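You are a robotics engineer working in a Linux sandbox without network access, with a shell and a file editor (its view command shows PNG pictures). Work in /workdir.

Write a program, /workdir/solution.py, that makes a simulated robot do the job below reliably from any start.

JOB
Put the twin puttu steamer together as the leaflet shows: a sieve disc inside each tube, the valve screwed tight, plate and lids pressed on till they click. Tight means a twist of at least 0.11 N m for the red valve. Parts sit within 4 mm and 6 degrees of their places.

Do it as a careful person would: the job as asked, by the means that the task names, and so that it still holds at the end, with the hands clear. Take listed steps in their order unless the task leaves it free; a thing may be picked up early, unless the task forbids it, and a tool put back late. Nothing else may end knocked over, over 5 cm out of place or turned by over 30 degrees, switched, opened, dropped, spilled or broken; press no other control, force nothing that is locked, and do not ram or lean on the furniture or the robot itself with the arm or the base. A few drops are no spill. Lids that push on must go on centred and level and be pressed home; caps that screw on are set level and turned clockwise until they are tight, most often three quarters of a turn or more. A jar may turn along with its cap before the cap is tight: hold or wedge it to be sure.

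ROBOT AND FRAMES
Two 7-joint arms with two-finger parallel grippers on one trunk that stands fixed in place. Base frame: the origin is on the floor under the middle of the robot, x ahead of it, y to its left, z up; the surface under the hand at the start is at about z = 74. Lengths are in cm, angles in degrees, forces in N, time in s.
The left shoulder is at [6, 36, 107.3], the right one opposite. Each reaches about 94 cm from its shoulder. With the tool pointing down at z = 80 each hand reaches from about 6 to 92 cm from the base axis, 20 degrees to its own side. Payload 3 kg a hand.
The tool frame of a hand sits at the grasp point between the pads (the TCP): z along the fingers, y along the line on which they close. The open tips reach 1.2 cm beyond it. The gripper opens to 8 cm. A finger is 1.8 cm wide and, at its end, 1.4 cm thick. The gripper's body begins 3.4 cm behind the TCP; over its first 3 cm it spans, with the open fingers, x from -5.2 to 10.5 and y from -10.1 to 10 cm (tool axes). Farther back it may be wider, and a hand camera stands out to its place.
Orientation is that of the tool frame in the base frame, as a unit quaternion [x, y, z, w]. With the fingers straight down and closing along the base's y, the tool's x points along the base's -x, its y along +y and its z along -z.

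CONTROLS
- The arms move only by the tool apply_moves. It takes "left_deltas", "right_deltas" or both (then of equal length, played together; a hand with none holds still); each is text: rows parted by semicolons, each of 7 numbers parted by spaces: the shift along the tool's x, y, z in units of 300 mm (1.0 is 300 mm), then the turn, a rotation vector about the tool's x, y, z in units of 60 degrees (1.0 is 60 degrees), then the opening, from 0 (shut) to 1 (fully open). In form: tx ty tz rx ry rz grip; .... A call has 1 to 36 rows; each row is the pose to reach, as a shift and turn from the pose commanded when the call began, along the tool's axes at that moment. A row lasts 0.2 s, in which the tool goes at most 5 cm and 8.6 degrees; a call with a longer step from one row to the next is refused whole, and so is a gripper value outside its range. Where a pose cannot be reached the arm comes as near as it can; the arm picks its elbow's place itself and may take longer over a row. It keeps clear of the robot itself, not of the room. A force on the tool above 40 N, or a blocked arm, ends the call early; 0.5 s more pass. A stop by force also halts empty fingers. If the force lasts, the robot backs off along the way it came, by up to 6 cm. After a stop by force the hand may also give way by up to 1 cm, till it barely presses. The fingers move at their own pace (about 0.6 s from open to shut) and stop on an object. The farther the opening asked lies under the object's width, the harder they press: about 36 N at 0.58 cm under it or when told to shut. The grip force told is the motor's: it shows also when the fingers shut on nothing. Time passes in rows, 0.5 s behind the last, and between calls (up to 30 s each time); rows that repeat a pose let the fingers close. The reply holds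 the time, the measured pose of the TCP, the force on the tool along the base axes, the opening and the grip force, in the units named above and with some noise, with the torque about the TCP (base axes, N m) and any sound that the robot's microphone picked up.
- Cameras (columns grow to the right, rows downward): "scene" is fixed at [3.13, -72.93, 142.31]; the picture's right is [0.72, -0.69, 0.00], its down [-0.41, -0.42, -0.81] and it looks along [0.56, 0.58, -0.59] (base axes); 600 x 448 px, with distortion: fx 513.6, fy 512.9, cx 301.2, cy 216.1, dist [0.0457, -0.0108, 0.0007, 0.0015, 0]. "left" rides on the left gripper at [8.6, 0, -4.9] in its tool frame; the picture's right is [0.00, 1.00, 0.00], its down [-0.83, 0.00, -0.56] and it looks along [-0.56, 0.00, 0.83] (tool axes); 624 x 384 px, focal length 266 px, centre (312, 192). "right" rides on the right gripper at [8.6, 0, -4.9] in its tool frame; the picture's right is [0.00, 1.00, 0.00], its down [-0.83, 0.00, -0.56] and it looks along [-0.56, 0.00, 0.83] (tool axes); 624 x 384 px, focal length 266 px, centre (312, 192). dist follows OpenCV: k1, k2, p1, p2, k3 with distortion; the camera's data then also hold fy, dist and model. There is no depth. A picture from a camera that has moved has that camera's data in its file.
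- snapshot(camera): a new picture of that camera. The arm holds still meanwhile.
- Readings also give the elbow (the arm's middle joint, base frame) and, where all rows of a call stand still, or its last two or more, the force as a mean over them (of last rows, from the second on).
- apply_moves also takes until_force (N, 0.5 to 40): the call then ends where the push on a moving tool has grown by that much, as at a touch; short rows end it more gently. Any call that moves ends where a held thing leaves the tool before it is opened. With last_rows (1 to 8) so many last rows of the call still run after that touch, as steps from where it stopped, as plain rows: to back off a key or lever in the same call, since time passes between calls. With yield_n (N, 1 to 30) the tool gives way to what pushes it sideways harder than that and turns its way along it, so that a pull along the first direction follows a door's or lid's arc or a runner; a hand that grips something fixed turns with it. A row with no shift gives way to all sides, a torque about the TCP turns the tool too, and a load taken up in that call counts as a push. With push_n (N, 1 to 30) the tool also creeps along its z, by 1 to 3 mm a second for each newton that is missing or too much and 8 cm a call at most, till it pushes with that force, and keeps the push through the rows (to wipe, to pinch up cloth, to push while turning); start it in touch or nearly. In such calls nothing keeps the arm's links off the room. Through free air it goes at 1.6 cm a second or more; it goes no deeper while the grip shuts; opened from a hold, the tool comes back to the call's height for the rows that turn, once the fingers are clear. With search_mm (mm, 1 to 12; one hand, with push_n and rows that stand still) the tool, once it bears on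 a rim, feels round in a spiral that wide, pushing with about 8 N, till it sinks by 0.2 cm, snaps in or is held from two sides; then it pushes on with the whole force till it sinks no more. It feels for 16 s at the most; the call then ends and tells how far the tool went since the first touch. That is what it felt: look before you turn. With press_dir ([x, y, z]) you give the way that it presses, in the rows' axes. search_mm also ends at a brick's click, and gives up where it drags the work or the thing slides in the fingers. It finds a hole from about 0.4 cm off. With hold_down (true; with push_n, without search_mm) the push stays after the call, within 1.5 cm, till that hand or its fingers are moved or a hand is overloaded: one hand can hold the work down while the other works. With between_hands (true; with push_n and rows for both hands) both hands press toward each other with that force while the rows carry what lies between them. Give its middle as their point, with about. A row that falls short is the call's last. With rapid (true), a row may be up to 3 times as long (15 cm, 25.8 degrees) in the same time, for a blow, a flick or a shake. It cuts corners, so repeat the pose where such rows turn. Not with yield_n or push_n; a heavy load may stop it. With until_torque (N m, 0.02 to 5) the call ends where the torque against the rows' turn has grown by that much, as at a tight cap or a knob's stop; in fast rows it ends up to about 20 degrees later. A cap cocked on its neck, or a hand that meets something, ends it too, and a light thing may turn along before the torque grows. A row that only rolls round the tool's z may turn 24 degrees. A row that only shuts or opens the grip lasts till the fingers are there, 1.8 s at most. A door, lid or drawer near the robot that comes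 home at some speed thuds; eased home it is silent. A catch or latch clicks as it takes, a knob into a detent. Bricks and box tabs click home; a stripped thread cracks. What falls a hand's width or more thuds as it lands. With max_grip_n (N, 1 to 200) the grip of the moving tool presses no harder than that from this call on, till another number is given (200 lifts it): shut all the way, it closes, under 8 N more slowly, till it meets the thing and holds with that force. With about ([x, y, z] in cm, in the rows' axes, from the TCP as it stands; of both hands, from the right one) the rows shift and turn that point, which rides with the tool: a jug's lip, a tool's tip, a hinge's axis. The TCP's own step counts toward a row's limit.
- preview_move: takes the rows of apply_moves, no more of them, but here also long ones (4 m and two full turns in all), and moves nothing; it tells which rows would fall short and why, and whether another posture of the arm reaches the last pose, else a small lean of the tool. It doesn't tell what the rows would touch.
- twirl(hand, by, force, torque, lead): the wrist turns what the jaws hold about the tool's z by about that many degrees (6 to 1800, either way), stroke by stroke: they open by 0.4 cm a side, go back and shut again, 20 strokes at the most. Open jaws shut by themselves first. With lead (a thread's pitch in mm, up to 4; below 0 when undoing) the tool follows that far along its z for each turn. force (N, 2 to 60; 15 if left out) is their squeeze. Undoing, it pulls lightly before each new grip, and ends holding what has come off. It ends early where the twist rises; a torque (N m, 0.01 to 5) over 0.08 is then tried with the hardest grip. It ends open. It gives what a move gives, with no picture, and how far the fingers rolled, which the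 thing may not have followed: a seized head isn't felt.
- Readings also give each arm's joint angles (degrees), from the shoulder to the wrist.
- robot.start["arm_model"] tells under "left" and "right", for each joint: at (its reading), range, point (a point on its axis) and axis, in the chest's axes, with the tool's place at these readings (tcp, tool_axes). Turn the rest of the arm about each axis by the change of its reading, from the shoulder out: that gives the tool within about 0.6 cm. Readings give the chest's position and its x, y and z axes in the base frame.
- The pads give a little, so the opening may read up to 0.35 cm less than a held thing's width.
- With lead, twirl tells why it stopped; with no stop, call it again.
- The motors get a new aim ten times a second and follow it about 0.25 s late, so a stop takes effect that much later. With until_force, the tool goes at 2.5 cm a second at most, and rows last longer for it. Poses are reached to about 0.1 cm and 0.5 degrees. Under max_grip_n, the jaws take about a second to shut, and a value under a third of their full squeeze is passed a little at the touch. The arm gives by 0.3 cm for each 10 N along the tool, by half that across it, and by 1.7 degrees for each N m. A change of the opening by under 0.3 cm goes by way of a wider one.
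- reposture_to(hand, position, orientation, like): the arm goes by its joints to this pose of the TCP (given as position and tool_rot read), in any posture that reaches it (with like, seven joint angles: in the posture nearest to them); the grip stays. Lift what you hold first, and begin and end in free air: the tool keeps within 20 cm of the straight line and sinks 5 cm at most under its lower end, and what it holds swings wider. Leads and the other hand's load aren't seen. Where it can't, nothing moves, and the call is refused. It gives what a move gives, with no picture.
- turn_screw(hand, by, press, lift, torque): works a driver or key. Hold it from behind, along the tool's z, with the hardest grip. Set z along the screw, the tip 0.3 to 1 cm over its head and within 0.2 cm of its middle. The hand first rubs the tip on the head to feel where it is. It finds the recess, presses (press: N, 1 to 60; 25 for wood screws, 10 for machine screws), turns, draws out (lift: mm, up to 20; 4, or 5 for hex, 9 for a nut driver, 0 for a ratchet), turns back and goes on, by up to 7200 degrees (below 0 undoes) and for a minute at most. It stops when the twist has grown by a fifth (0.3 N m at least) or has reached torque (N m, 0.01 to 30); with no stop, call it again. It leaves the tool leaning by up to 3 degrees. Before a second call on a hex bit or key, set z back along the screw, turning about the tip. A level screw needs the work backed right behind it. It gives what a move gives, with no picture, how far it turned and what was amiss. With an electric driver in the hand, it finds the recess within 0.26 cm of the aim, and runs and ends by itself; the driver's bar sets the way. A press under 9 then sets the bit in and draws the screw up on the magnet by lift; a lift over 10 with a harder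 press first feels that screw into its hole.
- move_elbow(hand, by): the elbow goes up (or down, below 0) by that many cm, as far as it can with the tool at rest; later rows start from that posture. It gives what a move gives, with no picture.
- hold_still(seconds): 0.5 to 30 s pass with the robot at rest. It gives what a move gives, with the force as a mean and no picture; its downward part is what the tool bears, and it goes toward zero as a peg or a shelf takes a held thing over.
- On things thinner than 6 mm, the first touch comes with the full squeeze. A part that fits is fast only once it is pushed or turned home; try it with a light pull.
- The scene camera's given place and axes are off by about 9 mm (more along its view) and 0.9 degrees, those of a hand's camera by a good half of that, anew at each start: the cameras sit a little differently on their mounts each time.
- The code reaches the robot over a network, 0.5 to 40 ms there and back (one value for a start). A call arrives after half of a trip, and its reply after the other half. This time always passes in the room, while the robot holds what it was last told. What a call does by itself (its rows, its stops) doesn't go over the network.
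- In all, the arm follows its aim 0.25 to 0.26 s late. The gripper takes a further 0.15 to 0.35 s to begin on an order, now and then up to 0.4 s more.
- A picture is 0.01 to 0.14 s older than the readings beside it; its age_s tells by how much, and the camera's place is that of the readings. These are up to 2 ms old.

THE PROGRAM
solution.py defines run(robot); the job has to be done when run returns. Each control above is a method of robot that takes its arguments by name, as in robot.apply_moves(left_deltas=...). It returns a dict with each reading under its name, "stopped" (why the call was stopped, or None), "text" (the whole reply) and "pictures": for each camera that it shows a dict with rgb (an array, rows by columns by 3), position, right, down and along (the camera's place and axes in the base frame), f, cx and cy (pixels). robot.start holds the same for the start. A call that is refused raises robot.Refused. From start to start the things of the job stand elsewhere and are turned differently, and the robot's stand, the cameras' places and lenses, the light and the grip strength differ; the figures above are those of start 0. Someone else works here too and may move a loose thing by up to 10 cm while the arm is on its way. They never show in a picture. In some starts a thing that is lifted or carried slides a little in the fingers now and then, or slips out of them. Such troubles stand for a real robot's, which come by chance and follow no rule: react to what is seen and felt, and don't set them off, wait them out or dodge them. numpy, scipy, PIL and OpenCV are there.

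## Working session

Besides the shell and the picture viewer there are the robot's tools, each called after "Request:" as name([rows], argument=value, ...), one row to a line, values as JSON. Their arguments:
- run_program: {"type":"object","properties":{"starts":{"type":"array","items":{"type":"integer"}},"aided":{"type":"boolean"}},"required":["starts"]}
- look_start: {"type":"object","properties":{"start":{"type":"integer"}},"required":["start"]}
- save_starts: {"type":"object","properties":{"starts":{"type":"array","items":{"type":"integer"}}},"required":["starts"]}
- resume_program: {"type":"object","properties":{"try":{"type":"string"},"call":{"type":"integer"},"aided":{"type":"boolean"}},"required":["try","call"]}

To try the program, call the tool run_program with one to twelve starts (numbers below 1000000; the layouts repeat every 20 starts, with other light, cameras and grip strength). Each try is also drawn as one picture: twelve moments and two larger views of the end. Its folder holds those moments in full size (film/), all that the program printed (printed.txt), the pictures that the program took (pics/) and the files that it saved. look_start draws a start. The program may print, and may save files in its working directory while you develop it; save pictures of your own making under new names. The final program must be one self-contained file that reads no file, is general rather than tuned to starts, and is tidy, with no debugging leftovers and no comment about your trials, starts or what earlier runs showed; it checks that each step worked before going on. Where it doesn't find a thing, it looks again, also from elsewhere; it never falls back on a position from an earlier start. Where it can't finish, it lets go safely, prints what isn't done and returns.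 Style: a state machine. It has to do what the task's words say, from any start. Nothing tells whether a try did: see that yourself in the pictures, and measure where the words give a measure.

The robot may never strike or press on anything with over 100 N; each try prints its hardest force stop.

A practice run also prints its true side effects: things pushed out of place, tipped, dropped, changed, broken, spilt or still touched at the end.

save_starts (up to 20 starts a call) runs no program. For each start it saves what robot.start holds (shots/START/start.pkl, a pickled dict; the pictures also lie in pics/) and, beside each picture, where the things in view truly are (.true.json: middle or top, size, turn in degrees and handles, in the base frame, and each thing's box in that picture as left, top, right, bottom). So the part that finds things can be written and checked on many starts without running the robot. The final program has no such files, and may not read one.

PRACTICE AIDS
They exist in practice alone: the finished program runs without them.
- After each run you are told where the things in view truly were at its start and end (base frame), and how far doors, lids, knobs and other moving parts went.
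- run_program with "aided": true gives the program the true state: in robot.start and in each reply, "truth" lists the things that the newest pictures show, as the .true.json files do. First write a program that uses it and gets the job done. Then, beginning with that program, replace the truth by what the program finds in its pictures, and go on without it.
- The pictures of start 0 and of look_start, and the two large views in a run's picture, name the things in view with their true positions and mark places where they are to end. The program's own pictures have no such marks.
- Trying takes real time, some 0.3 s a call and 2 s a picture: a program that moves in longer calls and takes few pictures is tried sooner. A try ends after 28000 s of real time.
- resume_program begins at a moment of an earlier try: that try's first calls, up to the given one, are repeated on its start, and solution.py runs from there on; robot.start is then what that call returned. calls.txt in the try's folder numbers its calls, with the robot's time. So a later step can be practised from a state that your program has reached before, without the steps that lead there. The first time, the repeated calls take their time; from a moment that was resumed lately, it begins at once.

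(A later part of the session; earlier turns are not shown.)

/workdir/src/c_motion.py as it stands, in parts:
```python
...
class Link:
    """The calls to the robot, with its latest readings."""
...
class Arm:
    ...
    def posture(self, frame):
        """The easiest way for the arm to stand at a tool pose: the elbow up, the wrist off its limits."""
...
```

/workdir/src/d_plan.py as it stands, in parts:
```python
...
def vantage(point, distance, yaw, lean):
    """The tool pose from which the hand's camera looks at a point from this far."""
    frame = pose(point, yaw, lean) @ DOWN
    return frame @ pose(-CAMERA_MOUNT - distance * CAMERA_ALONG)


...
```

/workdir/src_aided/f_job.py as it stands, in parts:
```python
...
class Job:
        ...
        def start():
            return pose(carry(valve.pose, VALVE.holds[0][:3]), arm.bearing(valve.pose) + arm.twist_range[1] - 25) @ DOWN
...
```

View /workdir/runs/032_start111/film.png

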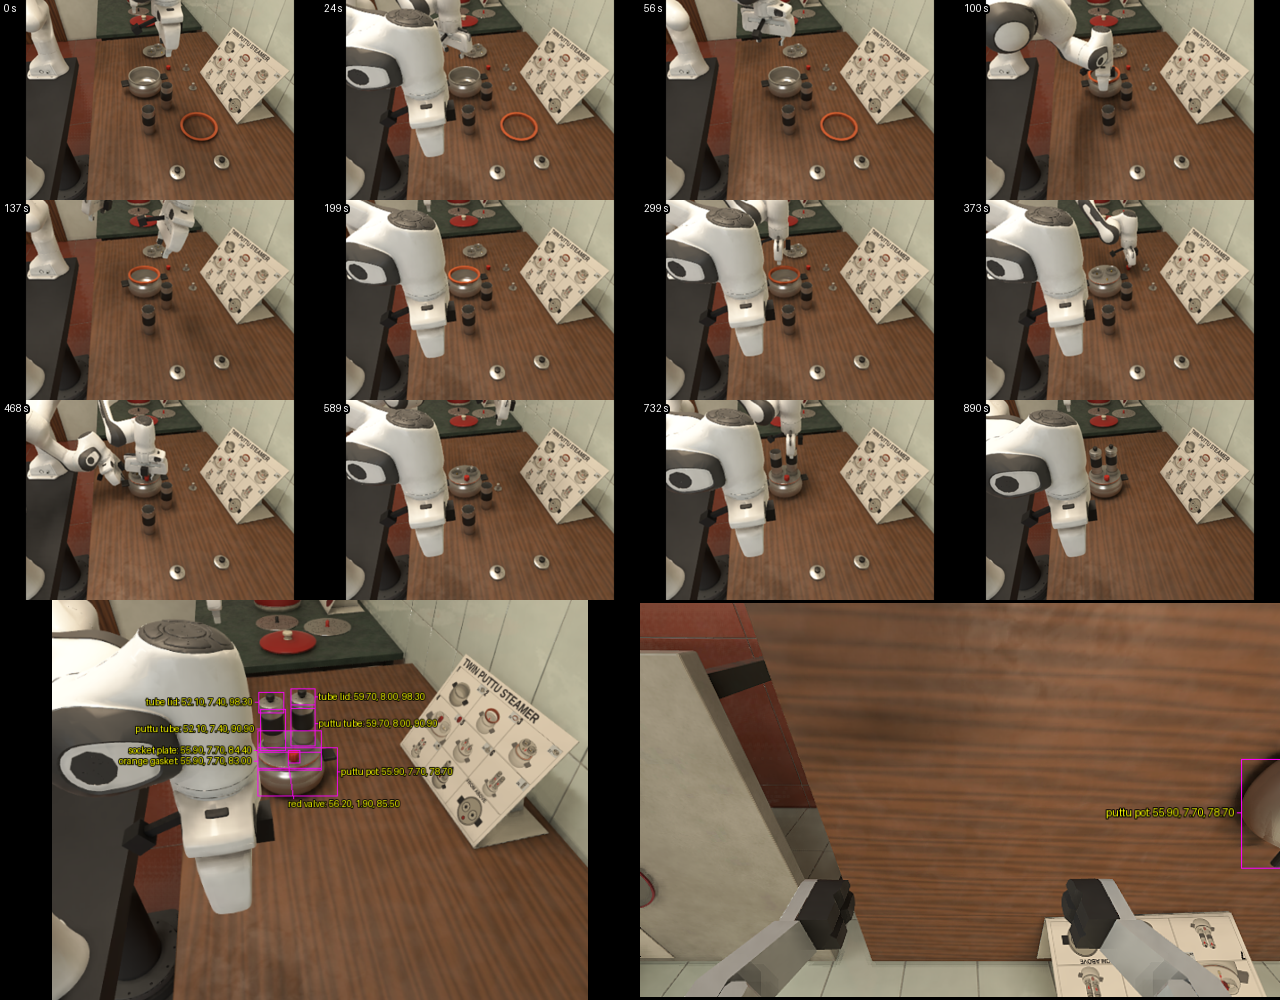

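```bash
cd /workdir && sed -n 1,500p src/f_job.py | grep -v '# DEV'
```

```text
# ------------------------------------------------------------------ the job

SURVEYS = (((55, 40, 0), (77, 38, 0), (65, 18, 0)),          # x, y to the hand's side, yaw away from that side
           ((42, 14, 30), (72, 8, -25), (56, 54, -30), (80, 28, 35)))
CALIBRATION = ((-70, 0, 25), (0, 28, 22), (80, 0, 25), (20, 0, 36))      # yaw as above, lean, distance
PROBES = [(0, 0, 0), (0, 0, 0), *ring(0.16, 4)]
CLOSE_LOOKS = ((-40, 10, 22), (50, 10, 22))
TIGHT = 0.2
PITCH = 0.1
STROKE, LEAST_TURN, MOST_TURN = 240, 600, 1600     # of the valve
MOST_STEPS, MOST_MISHAPS = 300, 16


class Job:
    """The state machine: each state does one step, checks it and returns the next state."""

    def __init__(self, robot):
        self.link = Link(robot)
        self.arms = [Arm(self.link, name) for name in ('left', 'right')]
        self.world = World()
        self.eyes = Eyes(self.link, self.world, self.arms)
        self.views = []          # the latest pictures of the table
        self.plan = None         # the Transfer under way
        self.tightening = None
        self.doubtful = set()    # kinds of part that may have fallen over
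        self.faults = []         # what the last look found amiss
        self.screwed = 0.0       # how far the valve has been turned
        self.calibrated = self.tight = self.borne_down = False

    def run(self):
        state, mishaps = self.survey, 0
        for _ in range(MOST_STEPS):
            try:
                state = state()
            except Mishap as mishap:
                print(f'{state.__name__}: {mishap}')
                mishaps += 1
                state = self.recover if mishaps <= MOST_MISHAPS else None
            if not state:
                break
        self.finish()

    # -------------------------------------------------------------- helpers

    def other(self, arm):
        return self.arms[1 - self.arms.index(arm)]

    def go(self, arm, goal):
        arm.travel(goal, self.world.obstacles([arm.load]))

    def park(self, arm):
        """Take a hand out of the way, and untwist the arm there; go by the joints if it is hemmed in."""
        if max(gap(arm.pose, arm.parking)) > 3:
            with suppress(OutOfReach):
                self.go(arm, arm.parking)
        if max(abs(arm.joints[2]), abs(arm.joints[4])) > 45 or max(gap(arm.pose, arm.parking)) > 5:
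            self.link.call('reposture_to', hand=arm.name, position=arm.parking[:3, 3].tolist(),
                           orientation=Rotation.from_matrix(arm.parking[:3, :3]).as_quat().tolist(), like=arm.rest)

    def view_from(self, arm, frame):
        arm.opening = FULL_OPENING
        with suppress(OutOfReach):
            self.go(arm, at_height(frame, max(frame[2, 3], arm.clear_height(frame, self.world.obstacles()))))
        return self.eyes.look(arm)

    def sweep(self, spots):
        """Pictures of the table from high above."""
        return [self.view_from(arm, vantage((x, y * arm.side, TABLE), 47.4, -yaw * arm.side, 20))
                for arm in self.arms for x, y, yaw in spots]

    def circle(self, arm, point, stations):
        """Pictures of a point from several sides."""
        self.park(self.other(arm))
        bearing = arm.bearing(pose(point))
        views = []
        for yaw, lean, distance in stations:
            frames = [vantage(point, distance - 3 * ease / 4, bearing - (yaw * arm.side) * (1 - ease / 8), lean / (1 + ease))
                      for ease in range(5)]
            frame = next((frame for frame in frames if strain(arm, frame) < 3.5), None)
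            views += [] if frame is None else [self.view_from(arm, frame)]
        return views

    def nearer_arm(self, point):
        return self.arms[0 if point[1] > 0 else 1]

    def clicks_owed(self):
        return sum(bool(part.kind.presses) for part in self.world.steamer()) - self.link.clicks

    def pick_pose(self):
        return self.plan.part.pose @ self.plan.grasp

    def target(self):
        plan = self.plan
        return plan.place if plan.slot is None else self.world.seat(plan.part.kind, plan.slot) @ plan.place

    def over_target(self, height):
        """The tool pose that has the held part this far over where it is to go."""
        return raised(self.target(), height) @ inverse(self.plan.arm.hold)

    def shortfall(self):
        """How far the held part is over where it is to go."""
        return self.plan.arm.pose[2, 3] - self.over_target(0)[2, 3]

    def touch(self, frames, opening):
        """Set the fingertips on the steamer in the easiest of these tool poses.  Returns the arm that does it."""
        obstacles = self.world.obstacles()
        cost, arm, frame = min(((pose_cost(arm, raised(frame, 1.0), opening, obstacles, obstacles, 6), arm, frame)
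                                for arm in self.arms for frame in frames), key=lambda way: way[0])
        if cost == math.inf:
            raise Mishap('found no way to press on the steamer')
        self.park(self.other(arm))
        arm.opening = opening
        self.go(arm, raised(frame, 6))
        self.check_steamer(arm)
        arm.glide(raised(frame, 1.5))
        arm.lower(raised(frame, -1.0), 3.0, 0.1)
        return arm

    def check_steamer(self, arm):
        parts = self.world.things([part for part in self.world.loose() if not part.perched])
        if score([self.eyes.look(arm)], parts, coarse=0.5) < FAINT:
            raise Mishap('the steamer is no longer where it was')

    def confirm(self, arm, part, slot):
        """Draw the hand back and check that the part sits in this seat."""
        part.pose, part.slot, part.perched = self.world.seat(part.kind, slot), slot, False
        arm.glide(raised(arm.pose, 6), 1.5)
        latched = part.kind.presses and self.clicks_owed() <= 0
        if not self.eyes.is_home([self.eyes.look(arm)], part) and not latched:
            part.slot = None
            raise Mishap(f'the {part.kind.name} does not sit in its place')
        return self.choose

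    def make_room(self, planner, wanted=()):
        """Plan to set a part down elsewhere, one in the way or a wanted one, so that the planner finds a way."""
        world = self.world
        blockers = [part for part in world.loose() if part not in wanted]
        if planner(blockers):
            for part in sorted(blockers, key=lambda part: part.kind.height):
                if planner([other for other in blockers if other is not part]):
                    blockers.remove(part)
        else:
            blockers = []
        for part in blockers + list(wanted):
            home = part.pose
            for spot in free_spots(world, part)[:8]:
                helpful, target = [], table_target(part.kind, spot, part.fall.lean if part.fall else 0)
                for place in target.places if plan_transfer(world, self.arms, part, [target]) else ():
                    if part.fall or not part.kind.round or not helpful:
                        part.pose = place
                        helps = planner([other for other in blockers if other is not part])
                    helpful += [place] if helps else []
                part.pose = home
                self.plan = helpful and plan_transfer(world, self.arms, part, [Target(None, helpful)])
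                if self.plan:
                    return self.approach
        raise Mishap('found no way to do the next step')

    def targets(self, part):
        """Where a part should go next: to one of its seats or, if it has fallen over, onto the table on its way up."""
        if part.fall:
            return [table_target(part.kind, spot, part.fall.lean - part.fall.turn)
                    for spot in free_spots(self.world, part)[:3]]
        return [seat_target(part.kind, slot, self.later_cost(slot) if part.kind is PLATE else 0)
                for slot in self.world.open_slots(part.kind)]

    def later_cost(self, slot):
        """How hard the valve will be to tighten with the plate this way round."""
        for without, extra in ((self.world.loose(PLATE), 0.0), (self.world.loose(), 8.0)):
            plan = plan_tightening(self.world, self.arms, self.world.seat(PLATE, slot), without)
            if plan:
                return plan.cost + extra
        return 40.0

    # -------------------------------------------------------------- looking round

    def survey(self):
        self.views = self.sweep(SURVEYS[0])
        return self.take_stock if self.calibrated else self.calibrate

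    def calibrate(self):
        self.eyes.spot_pot(self.views)
        if not self.world.pot:
            self.eyes.spot_pot(self.sweep(SURVEYS[1]))
        if not self.world.pot:
            raise Mishap('the pot is not to be seen')
        rim = carry(self.world.pot.pose, POT.height * UP)
        close_views = [view for arm in self.arms for view in self.circle(arm, rim, CALIBRATION)]
        self.calibrated = self.eyes.calibrate(self.views, close_views)
        if not self.calibrated:
            raise Mishap('the pictures of the pot do not agree')
        self.park(self.arms[-1])
        return self.take_stock

    def take_stock(self):
        """Find everything; for what is missing, look again from elsewhere and for other ways that it may lie."""
        world, eyes = self.world, self.eyes
        for again in (False, True):
            if again:
                self.views += self.sweep(SURVEYS[1])
            if eyes.find_steamer(self.views):
                eyes.find_handles(self.views)
                if not world.leaflet:
                    eyes.find_leaflet(self.views)
                if eyes.find_loose(self.views) and world.leaflet:
                    return self.examine
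            elif again:
                raise Mishap('the steamer is not to be seen')
        top = carry(world.pot.pose, POT.height * UP)
        self.views += self.circle(self.nearer_arm(top), top, CLOSE_LOOKS)
        for kind in filter(world.missing, sorted(ORDER, key=lambda kind: -kind.radius * kind.height)):
            eyes.find_strays(self.views, kind)
            self.doubtful.add(kind)
        return self.examine

    def examine(self):
        for part in self.world.loose():
            if part.kind in self.doubtful:
                views = self.circle(self.nearer_arm(part.middle), part.middle, CLOSE_LOOKS)
                if views:
                    self.eyes.examine(views, part)
        self.doubtful.clear()
        return self.choose

    def choose(self):
        """Plan the next step of the leaflet."""
        world, kind = self.world, self.world.next_kind()
        self.plan = None
        if self.clicks_owed() > 0 and not self.borne_down and not (kind and world.fitted(TUBE)):
            return self.bear_down
        if world.fitted(VALVE) and not self.tight:
            def planner(without):
                return plan_tightening(world, self.arms, world.fitted(PLATE).pose, without)
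            self.tightening = planner([])
            return self.wedge_pot if self.tightening else self.make_room(planner)
        if not kind:
            return self.inspect
        if not world.loose(kind):
            raise Mishap(f'no {kind.name} is to be seen')
        wanted = [part for part in world.loose(kind) if part.perched] or world.loose(kind)
        if kind is GASKET and apart(wanted[0].pose, world.pot.pose) < 0.7:
            return self.nudge_gasket
        targets = {part: self.targets(part) for part in wanted}

        def planner(without):
            plans = [plan_transfer(world, self.arms, part, targets[part], without) for part in wanted]
            return min(filter(None, plans), key=lambda plan: plan.cost, default=None)
        self.plan = planner([])
        return self.approach if self.plan else self.make_room(planner, wanted)

    # -------------------------------------------------------------- moving a part

    def approach(self):
        arm, part = self.plan.arm, self.plan.part
        part.pose = self.plan.pick
        self.park(self.other(arm))
        arm.opening = (part.fall or part.kind).opening
        self.go(arm, raised(self.pick_pose(), LOOK_HEIGHT))
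        self.eyes.find(self.eyes.look(arm), part)
        arm.glide(raised(self.pick_pose(), 3.5))
        self.eyes.find(self.eyes.look(arm), part)
        return self.grasp

    def grasp(self):
        arm, part = self.plan.arm, self.plan.part
        arm.descend(self.pick_pose())
        arm.shut_on(part.kind.name, *(part.fall or part.kind).width)
        if not part.fall:
            self.eyes.find(self.eyes.look(arm), part, FAINT)
        arm.take(part)
        return self.set_down if self.plan.slot is None else self.bring

    def set_down(self):
        arm, part = self.plan.arm, self.plan.part
        self.go(arm, self.over_target(2.6))
        if not part.fall:
            with suppress(Mishap):
                self.eyes.check_hold(self.eyes.look(arm), arm)
            arm.glide(self.over_target(1.6))
        arm.lower(self.over_target(-0.8), 2.5, 0.1)
        opening = (part.fall or part.kind).opening
        part.pose, part.perched, arm.load = self.target(), False, None
        arm.grip(opening)
        arm.glide(raised(arm.pose, LOOK_HEIGHT))
        self.doubtful.add(part.kind)
        return self.examine

    def bring(self):
        arm = self.plan.arm
        self.go(arm, self.over_target(arm.load.kind.entry + 4))
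        view = self.eyes.look(arm)
        self.eyes.check_hold(view, arm)
        self.eyes.track(view, arm)
        return self.seat

    def seat(self):
        """Lower the part into its seat; where it stops short, lift it and try a little to the side."""
        arm, kind = self.plan.arm, self.plan.part.kind
        for probe in PROBES:
            for _ in range(3):
                arm.glide(self.over_target(kind.entry + (4 if kind is GASKET else 0.9)))
                view = self.eyes.look(arm)
                if not self.eyes.check_hold(view, arm):
                    break
            self.eyes.track(view, arm)
            if kind is LID:
                self.eyes.refit(view, arm, self.world.fitted(TUBE, self.plan.slot))
            arm.glide(shifted(self.over_target(kind.entry + 0.35), probe))
            goal, clicks = shifted(self.over_target(-0.4), probe), self.link.clicks
            if kind is GASKET:
                goal[2, 3] = TABLE + POT.height + TIP + 0.15
            touched = arm.lower(goal, 2.5 if kind is VALVE else 3.5, 0.1)
            if kind.pegged and self.shortfall() > kind.slack and arm.feel_round(goal):
                arm.lower(at_height(arm.pose, goal[2, 3]), 2.5, 0.1)
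            if self.link.clicks > clicks:
                return self.release
            if not touched or self.shortfall() < kind.slack:
                return self.press
        raise Mishap(f'the {kind.name} does not go in')

    def press(self):
        arm, clicks = self.plan.arm, self.link.clicks
        for force in self.plan.part.kind.presses:
            if self.link.clicks <= clicks:
                arm.press(force)
        return self.release

    def release(self):
        arm, part = self.plan.arm, self.plan.part
        arm.load, self.borne_down = None, False
        arm.grip(part.kind.release)
        return self.confirm(arm, part, self.plan.slot)

    def nudge_gasket(self):
        """Push a gasket that has caught on the pot's rim inward and down at its high side."""
        gasket = self.world.loose(GASKET)[0]
        top = max(carry(gasket.pose, ring(GASKET.holds[0][1], 36) + GASKET.height * UP), key=lambda point: point[2])
        way = (self.world.pot.middle - gasket.middle) * (1, 1, 0)
        arm = self.touch([pose(top + TIP * UP, yaw) @ DOWN for yaw in SPINS], 0.0)
        steps = np.arange(0, np.linalg.norm(way) + 0.2, 0.03)
        arm.play([shifted(arm.pose, step * unit(way)) for step in steps], rest=8, push_n=5)
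        return self.confirm(arm, gasket, 0)

    def bear_down(self):
        """Press on both sockets, or on both lids, with the fingertips, to make a latch take that has not."""
        world, self.borne_down = self.world, True
        kind, opening = (LID, 2 * SOCKETS[0][0] - 1.4) if world.fitted(LID) else (PLATE, 0.0)
        top = world.fitted(PLATE).pose @ pose((0, 0, kind.seat + kind.height - PLATE.seat + TIP))
        arm = self.touch([top @ pose(yaw=yaw) @ DOWN for yaw in (90, -90)], opening)
        arm.press(PLATE.presses[-1])
        arm.glide(raised(arm.pose, 6))
        return self.choose

    # -------------------------------------------------------------- the valve

    def valve_pose(self):
        """The turning hand's pose at the start of a stroke."""
        arm, valve = self.tightening.turner, self.world.fitted(VALVE)
        return pose(carry(valve.pose, VALVE.holds[0][:3]), arm.bearing(valve.pose) + arm.twist_range[1] - 25) @ DOWN

    def screw(self, by, step, torque):
        """Turn the held valve clockwise, following its thread.  Returns whether the twist rose by this torque."""
        arm = self.tightening.turner
        turns = [arm.pose @ pose((0, 0, angle * PITCH / 360), angle) for angle in np.arange(step, by + 0.1, step)]
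        return 'torque' in (arm.play(turns, until_torque=torque) or '')

    def wedge_pot(self):
        holder, wedge = self.tightening.holder, self.world.pot.pose @ self.tightening.wedge
        self.park(self.tightening.turner)
        holder.opening = 0.0
        self.go(holder, raised(wedge, LOOK_HEIGHT))
        self.check_steamer(holder)
        holder.descend(wedge)
        return self.reach_valve

    def reach_valve(self):
        arm = self.tightening.turner
        arm.opening = VALVE.release
        self.go(arm, raised(self.valve_pose(), 6))
        self.eyes.track(self.eyes.look(arm), arm)
        arm.descend(self.valve_pose(), 3.0)
        self.eyes.track(self.eyes.look(arm), arm)
        return self.turn_valve

    def turn_valve(self):
        """One stroke; where the twist rises, go on slowly till the valve is tight."""
        arm, valve = self.tightening.turner, self.world.fitted(VALVE)
        arm.settle(self.valve_pose())
        arm.shut_on(VALVE.name, *VALVE.width)
        first = arm.heading(arm.pose)[0]
        rose = self.screw(STROKE, 10, TIGHT / 2)
        stiff = rose and self.screw(min(70, STROKE + 40 - first + arm.heading(arm.pose)[0]), 2, TIGHT)
        turned = first - arm.heading(arm.pose)[0]
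        self.screwed += turned
        self.tight = stiff and self.screwed > LEAST_TURN
        valve.pose = raised(valve.pose, -turned * PITCH / 360)
        if not self.tight and (stiff or self.screwed > MOST_TURN):
            return self.unscrew
        arm.grip(VALVE.release)
        if self.tight:
            return self.leave_valve
        arm.follow(arm.line(arm.pose, arm.pose @ pose(yaw=-turned), 1.0, 22.0))
        return self.turn_valve

    def unscrew(self):
        """Take off a valve that has stuck early or never comes tight, to set it on afresh."""
        arm, valve = self.tightening.turner, self.world.fitted(VALVE)
        self.link.call('twirl', hand=arm.name, by=-min(self.screwed + 360, 1800), force=30, lead=-10 * PITCH)
        self.screwed = 0.0
        if arm.reading('gripper_force') > 5 and VALVE.width[0] < arm.width < VALVE.width[1]:
            valve.pose, valve.slot = arm.pose @ inverse(pose(VALVE.holds[0][:3]) @ DOWN), None
            arm.take(valve)
        else:
            arm.grip(VALVE.release)
        return self.leave_valve

    def leave_valve(self):
        arm, holder = self.tightening.turner, self.tightening.holder
        arm.glide(raised(arm.pose, LOOK_HEIGHT))
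        view = self.eyes.look(arm)
        self.park(arm)
        holder.glide(raised(holder.pose, LOOK_HEIGHT))
        self.park(holder)
        if not self.tight:
            raise Mishap('the valve did not run onto its thread properly')
        return self.choose if self.eyes.find_steamer([view]) else self.survey

    # -------------------------------------------------------------- the end, and mishaps

    def inspect(self):
        middle = carry(self.world.pot.pose, 16 * UP)
        views = [view for arm in self.arms for view in self.circle(arm, middle, ((0, 0, 30),))]
        if self.eyes.find_steamer(views):
            self.eyes.find_handles(views)
        self.faults = [f'the {part.kind.name} does not show in its place' for part in self.world.parts
                       if part.kind not in (GASKET, SIEVE) and not self.eyes.is_home(views, part)]
        return None

    def put_back(self, arm):
        """Set the held part down on the table, the way up that it was; failing that, where it was taken."""
        part, grasp = arm.load, inverse(arm.hold)
        lean = part.fall.lean if part.fall else 0
        cost, place = min((placing(self.world, arm, part, grasp, table_target(part.kind, spot, lean))
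                           for spot in free_spots(self.world, part)[:6]), key=lambda way: way[0])
        if cost == math.inf:
            place = arm.taken @ arm.hold
        self.plan = Transfer(0.0, arm, part, part.pose, grasp, None, place)
        self.set_down()

    def withdraw(self):
        """Put back what is held, open the fingers and take both hands away, the one nearer the pot first."""
        pot = self.world.pot
        for arm in sorted(self.arms, key=lambda arm: apart(arm.pose, pot.pose) if pot else 0):
            if arm.load:
                self.put_back(arm)
            if arm.opening == 0 and arm.width > 0.5:
                arm.grip(min(arm.width + 1.2, FULL_OPENING))
            self.park(arm)

    def recover(self):
        """Start afresh from a new look round, minded to do the step that failed in some other way."""
        for arm in self.arms:
            if apart(arm.aim, arm.parking) > 1:
                arm.shunned.append(arm.aim)
        if self.plan:
            self.doubtful.add(self.plan.part.kind)
        self.withdraw()
        return self.survey

    def finish(self):
        try:
            self.withdraw()
        except Mishap as mishap:
            self.faults.append(str(mishap))
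        undone = [f'a {kind.name} is not fitted' for kind in ORDER if self.world.open_slots(kind)]
        undone += ['the valve is not tight'] * (not self.tight)
        undone += ['the plate or a lid has not clicked'] * (self.clicks_owed() > 0)
        print('Not done: ' + '; '.join(undone + self.faults) if undone or self.faults else 'The steamer is put together.')


def run(robot):
    Job(robot).run()
```

```bash
cd /workdir && sed -n 55,125p runs/032_start111/calls.txt | cut -c1-150; ls runs/032_start111/film; ls runs/032_start111/pics | head -90 | tr '\n' ' '
```

```text
55 115.9 s snapshot
56 118.7 s apply_moves
57 118.7 s snapshot
58 121.3 s apply_moves
59 121.3 s snapshot
60 124.0 s apply_moves
61 124.0 s snapshot
62 137.1 s apply_moves
63 137.1 s snapshot
64 140.1 s apply_moves
65 140.1 s snapshot
66 143.9 s apply_moves
67 143.9 s snapshot
68 147.5 s apply_moves
69 147.5 s snapshot
70 150.1 s apply_moves
71 150.1 s snapshot
72 153.1 s apply_moves
73 153.1 s snapshot
74 156.9 s apply_moves
75 156.9 s snapshot
76 160.2 s apply_moves
77 160.2 s snapshot
78 185.9 s apply_moves
79 192.8 s apply_moves
80 194.6 s apply_moves
81 199.4 s reposture_to
82 202.2 s apply_moves
83 202.2 s snapshot
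84 204.8 s apply_moves
85 204.8 s snapshot
86 207.6 s apply_moves
87 207.6 s snapshot
88 210.3 s apply_moves
89 210.3 s snapshot
90 212.9 s apply_moves
91 212.9 s snapshot
92 215.7 s apply_moves
93 215.7 s snapshot
94 229.8 s apply_moves
95 229.8 s snapshot
96 232.8 s apply_moves
97 232.8 s snapshot
98 236.7 s apply_moves
99 236.7 s snapshot
100 240.4 s apply_moves
101 240.4 s snapshot
102 243.0 s apply_moves
103 243.0 s snapshot
104 245.9 s apply_moves
105 245.9 s snapshot
106 249.8 s apply_moves
107 249.8 s snapshot
108 253.0 s apply_moves
109 253.0 s snapshot
110 281.2 s apply_moves
111 286.1 s apply_moves
112 286.1 s snapshot
113 289.9 s apply_moves
114 289.9 s snapshot
115 298.7 s apply_moves
116 298.7 s snapshot
117 302.5 s apply_moves
118 302.5 s snapshot
119 307.3 s apply_moves
120 312.9 s apply_moves
121 312.9 s snapshot
122 314.7 s apply_moves
123 320.4 s apply_moves
124 325.1 s apply_moves
125 327.0 s apply_moves
00_0s.png
01_24s.png
02_56s.png
03_100s.png
04_137s.png
05_199s.png
06_299s.png
07_373s.png
08_468s.png
09_589s.png
10_732s.png
11_890s.png
000_left.json 000_left.png 000_right.json 000_right.png 000_scene.json 000_scene.png 002_left.json 002_left.png 005_left.json 005_left.png 007_left.json 007_left.png 010_right.json 010_right.png 012_right.json 012_right.png 015_right.json 015_right.png 019_left.json 019_left.png 021_left.json 021_left.png 024_left.json 024_left.png 026_left.json 026_left.png 030_right.json 030_right.png 033_right.json 033_right.png 035_right.json 035_right.png 038_right.json 038_right.png 042_right.json 042_right.png 044_right.json 044_right.png 049_right.json 049_right.png 052_right.json 052_right.png 054_right.json 054_right.png 060_right.json 060_right.png 064_left.json 064_left.png 066_left.json 066_left.png 069_left.json 069_left.png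 071_right.json 071_right.png 073_right.json 073_right.png 076_right.json 076_right.png 079_left.json 079_left.png 081_left.json 081_left.png 083_left.json 083_left.png 086_left.json 086_left.png 088_right.json 088_right.png 090_right.json 090_right.png 093_right.json 093_right.png 095_right.json 095_right.png 103_left.json 103_left.png 105_left.json 105_left.png 107_left.json 107_left.png 110_right.json 110_right.png 112_right.json 112_right.png 114_right.json 114_right.png 117_left.json 117_left.png 119_left.json 119_left.png 
```

```bash
cd /workdir && cp -r src src_032 && cp solution.py sol_032.py && cat dev/exp.sh; cat > solution.py <<'E'
def run(robot):
    s=robot.start
    print(s['text'][:1500])
    from PIL import Image
    r=robot.snapshot(camera='scene'); Image.fromarray(r['pictures']['scene']['rgb']).save('probe_scene.png')
    r=robot.snapshot(camera='left'); Image.fromarray(r['pictures']['left']['rgb']).save('probe_left.png')
E
```

```text
#!/bin/sh
# dev/exp.sh body.py : sources + a body that redefines run, + dev wrapper
cd /workdir; ./mk.sh src/a_base.py src/b_world.py src/c_motion.py src/d_plan.py src/e_edges.py src/e_find.py src/f_job.py $1 src/z_dev.py; python3 -c "import solution"
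```

Request:
resume_program(try="032_start111", call=79)

```text
start 111: the program ran to its end; ended at 193 s after 2 calls; force stops 0; side effects: none; picture: runs/033_start111/film.png
truly, at the start (base frame, cm): puttu pot middle [55.7, 7.7, 78.7], turned -175.0 degrees; orange gasket middle [75.1, -23.9, 74.7], turned 6.0 degrees; sieve disc middle [82.9, 21.6, 75.8], turned -94.0 degrees; puttu tube middle [63.9, -7.9, 80.7], turned -94.0 degrees; sieve disc middle [81.2, 3.3, 75.8], turned -9.0 degrees; puttu tube middle [53.3, -21.4, 80.7], turned -30.0 degrees; socket plate middle [67.8, 45.2, 75.8], turned 44.0 degrees; red valve middle [72.2, 23.5, 75.3], turned -60.0 degrees; tube lid middle [60.1, -43.2, 75.5], turned -78.0 degrees; tube lid middle [77.6, -42.3, 75.5], turned -22.0 degrees
truly, at the end (base frame, cm): puttu pot middle [55.7, 7.7, 78.7], turned -175.0 degrees; orange gasket middle [55.6, 7.6, 83.5], turned 14.0 degrees; sieve disc middle [82.9, 21.6, 75.8], turned -94.0 degrees; puttu tube middle [63.9, -7.9, 80.7], turned -94.0 degrees; sieve disc middle [81.2, 3.3, 75.8], turned -9.0 degrees; puttu tube middle [53.3, -21.4, 80.7], turned -30.0 degrees; socket plate middle [67.8, 45.2, 75.8], turned 44.0 degrees; red valve middle [72.2, 23.5, 75.3], turned -60.0 degrees; tube lid middle [60.1, -43.2, 75.5], turned -78.0 degrees; tube lid middle [77.6, -42.3, 75.5], turned -22.0 degrees
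time: 192.8
left_position: [60.72, 8.45, 114.03]
left_tool_rot: [-0.035, 0.962, 0.094, -0.255]
left_contact_force: [0.7, -0.8, -0.2]
left_torque: [-0.01, -0.04, -0.01]
left_gripper_width: 7.98
left_gripper_force: 0.0
left_joint angles: [21.4, 66.6, 104.6, 5.2, -94.3, 145.6, 36.5]
left_elbow: [29.23, 18.01, 121.7]
right_position: [42.03, -46.06, 105.82]
right_tool_rot: [-0.001, 1.0, 0.002, -0.002]
right_contact_force: [0.6, 0.7, 0.5]
right_torque: [0.0, 0.0, 0.01]
right_gripper_width: 8.0
right_gripper_force: 0.0
right_joint angles: [-22.4, -30.1, 6.3, 150.2, 4.0, 60.1, -19.0]
right_elbow: [-1.66, -31.86, 138.89]
left joints allow a turn about the tool's z of: [240.0, -80.0]
chest position: [0.0, -0.01, 107.29]
chest axes: [[1.0, 0.0, 0.0], [0.0, 1.0, 0.0], [0.0, 0.0, 1.0]]
stops so far: 1
stopped in row 17 (left hand): the arm was blocked; the commanded pose is now the measured one
```

```bash
cd /workdir && cp sol_032.py solution.py && ls runs/033_start111 && python3 -c "
from PIL import Image
a=Image.open('runs/033_start111/probe_scene.png'); b=Image.open('runs/033_start111/probe_left.png')
m=Image.new('RGB',(1224,448)); m.paste(a,(0,0)); m.paste(b,(600,0)); m.save('view/m.png')"
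```

```text
calls.txt
film
film.png
pics
printed.txt
probe_left.png
probe_scene.png
solution.py
```

View /workdir/view/m.png

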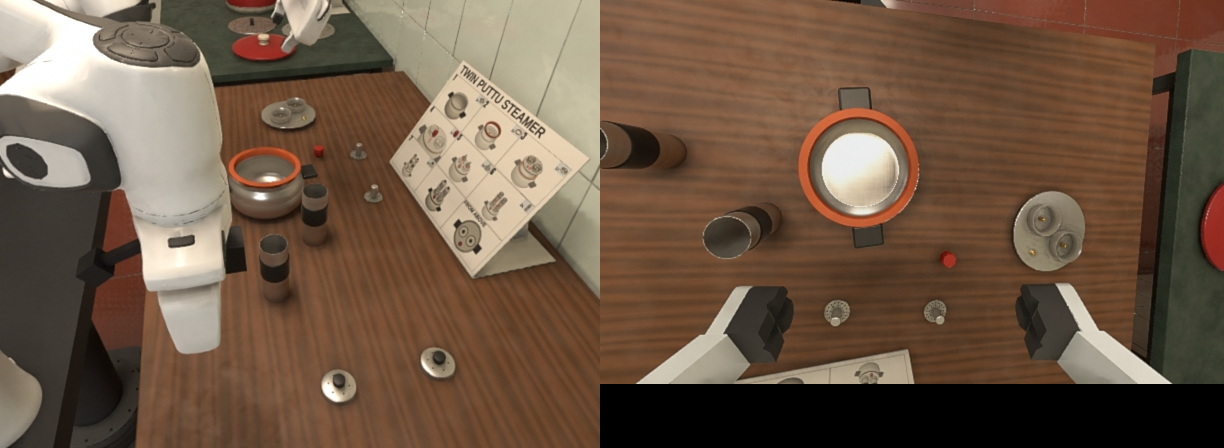

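```bash
cd /workdir && grep -n "def vantage" -A8 src/*.py; cat > dev/t50.py <<'E'
import pickle,glob,numpy as np,sys
sys.path.insert(0,'/workdir')
import solution as S
np.set_printoptions(suppress=True,linewidth=200,precision=1)
from collections import defaultdict
st=pickle.load(open('shots/0/start.pkl','rb'))
class R: start=st
L=S.Link(R); arms=[S.Arm(L,n) for n in('left','right')]
P={}
for arm in arms:
    for k,sv in enumerate(S.SURVEYS):
        for x,y,yaw in sv:
            f=S.vantage((x,y*arm.side,S.TABLE),47.4,-yaw*arm.side,20)
            P[(arm.name,x,y,yaw)]=f
            print(arm.name,k,(x,y,yaw),f[:3,3],'strain %.1f'%arm.posture(f).strain)
D=defaultdict(list)
for p in sorted(glob.glob('runs/0[23]*_start*/log.pkl')):
    try: log=pickle.load(open(p,'rb'))
    except Exception: continue
    for i,e in enumerate(log):
        if e['name']=='snapshot' and i and log[i-1]['name']=='apply_moves':
            r=log[i-1]['r']; a=e['kw']['camera']
            if a=='scene': continue
            for k,f in P.items():
                if k[0]==a and np.linalg.norm(f[:3,3]-r[a+'_position'])<4: D[k].append(r[a+'_joint angles'])
for k in P:
    v=np.array(D[k])
    if len(v): print(k,len(v),'min',v.min(0),'max',v.max(0))
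E
python3 dev/t50.py
```

```text
src/d_plan.py:108:def vantage(point, distance, yaw, lean):
src/d_plan.py-109-    """The tool pose from which the hand's camera looks at a point from this far."""
src/d_plan.py-110-    frame = pose(point, yaw, lean) @ DOWN
src/d_plan.py-111-    return frame @ pose(-CAMERA_MOUNT - distance * CAMERA_ALONG)
src/d_plan.py-112-
src/d_plan.py-113-
src/d_plan.py-114-def wedges():
src/d_plan.py-115-    """Tool poses in the pot's frame with the shut fingers beside a handle, where they stop it turning clockwise."""
src/d_plan.py-116-    tips = np.array(list(itertools.product((-0.9, 0.9), (-1.4, 1.4), (-0.9, TIP))))
left 0 (55, 40, 0) [ 49.8  40.  112.4] strain 0.1
left 0 (77, 38, 0) [ 71.8  38.  112.4] strain 2.2
left 0 (65, 18, 0) [ 59.8  18.  112.4] strain 0.1
left 1 (42, 14, 30) [ 37.5  16.6 112.4] strain 0.0
left 1 (72, 8, -25) [ 67.3   5.8 112.4] strain 2.4
left 1 (56, 54, -30) [ 51.5  51.4 112.4] strain 0.1
left 1 (80, 28, 35) [ 75.7  31.  112.4] strain inf
right 0 (55, 40, 0) [ 49.8 -40.  112.4] strain 0.1
right 0 (77, 38, 0) [ 71.8 -38.  112.4] strain 2.2
right 0 (65, 18, 0) [ 59.8 -18.  112.4] strain 0.1
right 1 (42, 14, 30) [ 37.5 -16.6 112.4] strain 0.0
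right 1 (72, 8, -25) [ 67.3  -5.8 112.4] strain 2.4
right 1 (56, 54, -30) [ 51.5 -51.4 112.4] strain 0.1
right 1 (80, 28, 35) [ 75.7 -31.  112.4] strain inf
('left', 55, 40, 0) 163 min [-78.2 -22.5 -43.8 116.5  -7.6  90.  -20.1] max [ 42.8  -7.4  64.9 118.   14.3  92.7   2.3]
('left', 77, 38, 0) 163 min [-154.1  -49.   -40.7   47.5  -32.5  108.5  -16.6] max [ 19.7  47.8 122.8  54.1  33.9 114.5  12.4]
('left', 65, 18, 0) 163 min [-112.8  -27.4  -41.3   87.1  -17.8   94.7    1. ] max [ 51.3  30.8 115.5  90.6  25.3 101.1  33.7]
('left', 42, 14, 30) 79 min [-92.3 -35.5 -29.7 128.5 -21.5  90.3 -21.5] max [ 65.3  38.2 133.  130.3  19.9  96.1  26.7]
('left', 72, 8, -25) 79 min [-131.6  -48.3  -36.    52.1  -18.4   99.1   35.4] max [ 41.4  47.9 124.4  57.7  49.6 111.3  62.1]
('left', 56, 54, -30) 79 min [-105.5   -9.3  -55.1  108.2    2.3   90.8    2.3] max [ 35.3  -0.4  81.1 110.8  10.6  92.4  10.3]
('left', 80, 28, 35) 79 min [-161.6  -58.4  -35.    22.   -44.9  114.6  -37.2] max [ 15.9  57.9 133.1  33.1  27.1 122.8 -20.8]
('right', 55, 40, 0) 163 min [-73.9 -19.  -40.  116.5  -7.1  90.  -17. ] max [ 38.5  -7.3  62.3 118.1  11.3  92.2   1.5]
('right', 77, 38, 0) 162 min [-27.6  37.7 -38.   48.8 -32.2 108.6 -11.5] max [ 17.9  48.   52.9  54.3  21.  115.   12.1]
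('right', 65, 18, 0) 161 min [-36.8  13.9 -37.4  87.8 -16.5  94.6   9.6] max [48.  29.2 67.9 90.2 14.2 98.  32.6]
('right', 42, 14, 30) 79 min [-89.  -37.4 -25.4 128.1 -19.8  90.3 -23.7] max [ 60.7  36.3 130.6 130.5  21.6  96.8  25. ]
('right', 72, 8, -25) 79 min [-130.2  -49.6  -32.4   52.   -16.9   98.7   34.2] max [ 39.7  46.4 122.3  58.1  52.8 111.8  61.6]
('right', 56, 54, -30) 78 min [-113.9  -19.6  -51.   108.     2.    90.6   -4.9] max [ 31.7  -0.2  84.8 110.4  18.2  94.8  11. ]
('right', 80, 28, 35) 78 min [-162.7  -58.6  -29.5   19.6  -45.1  115.2  -37.4] max [ 15.2  57.8 133.6  32.3  28.1 122.9 -21. ]
```

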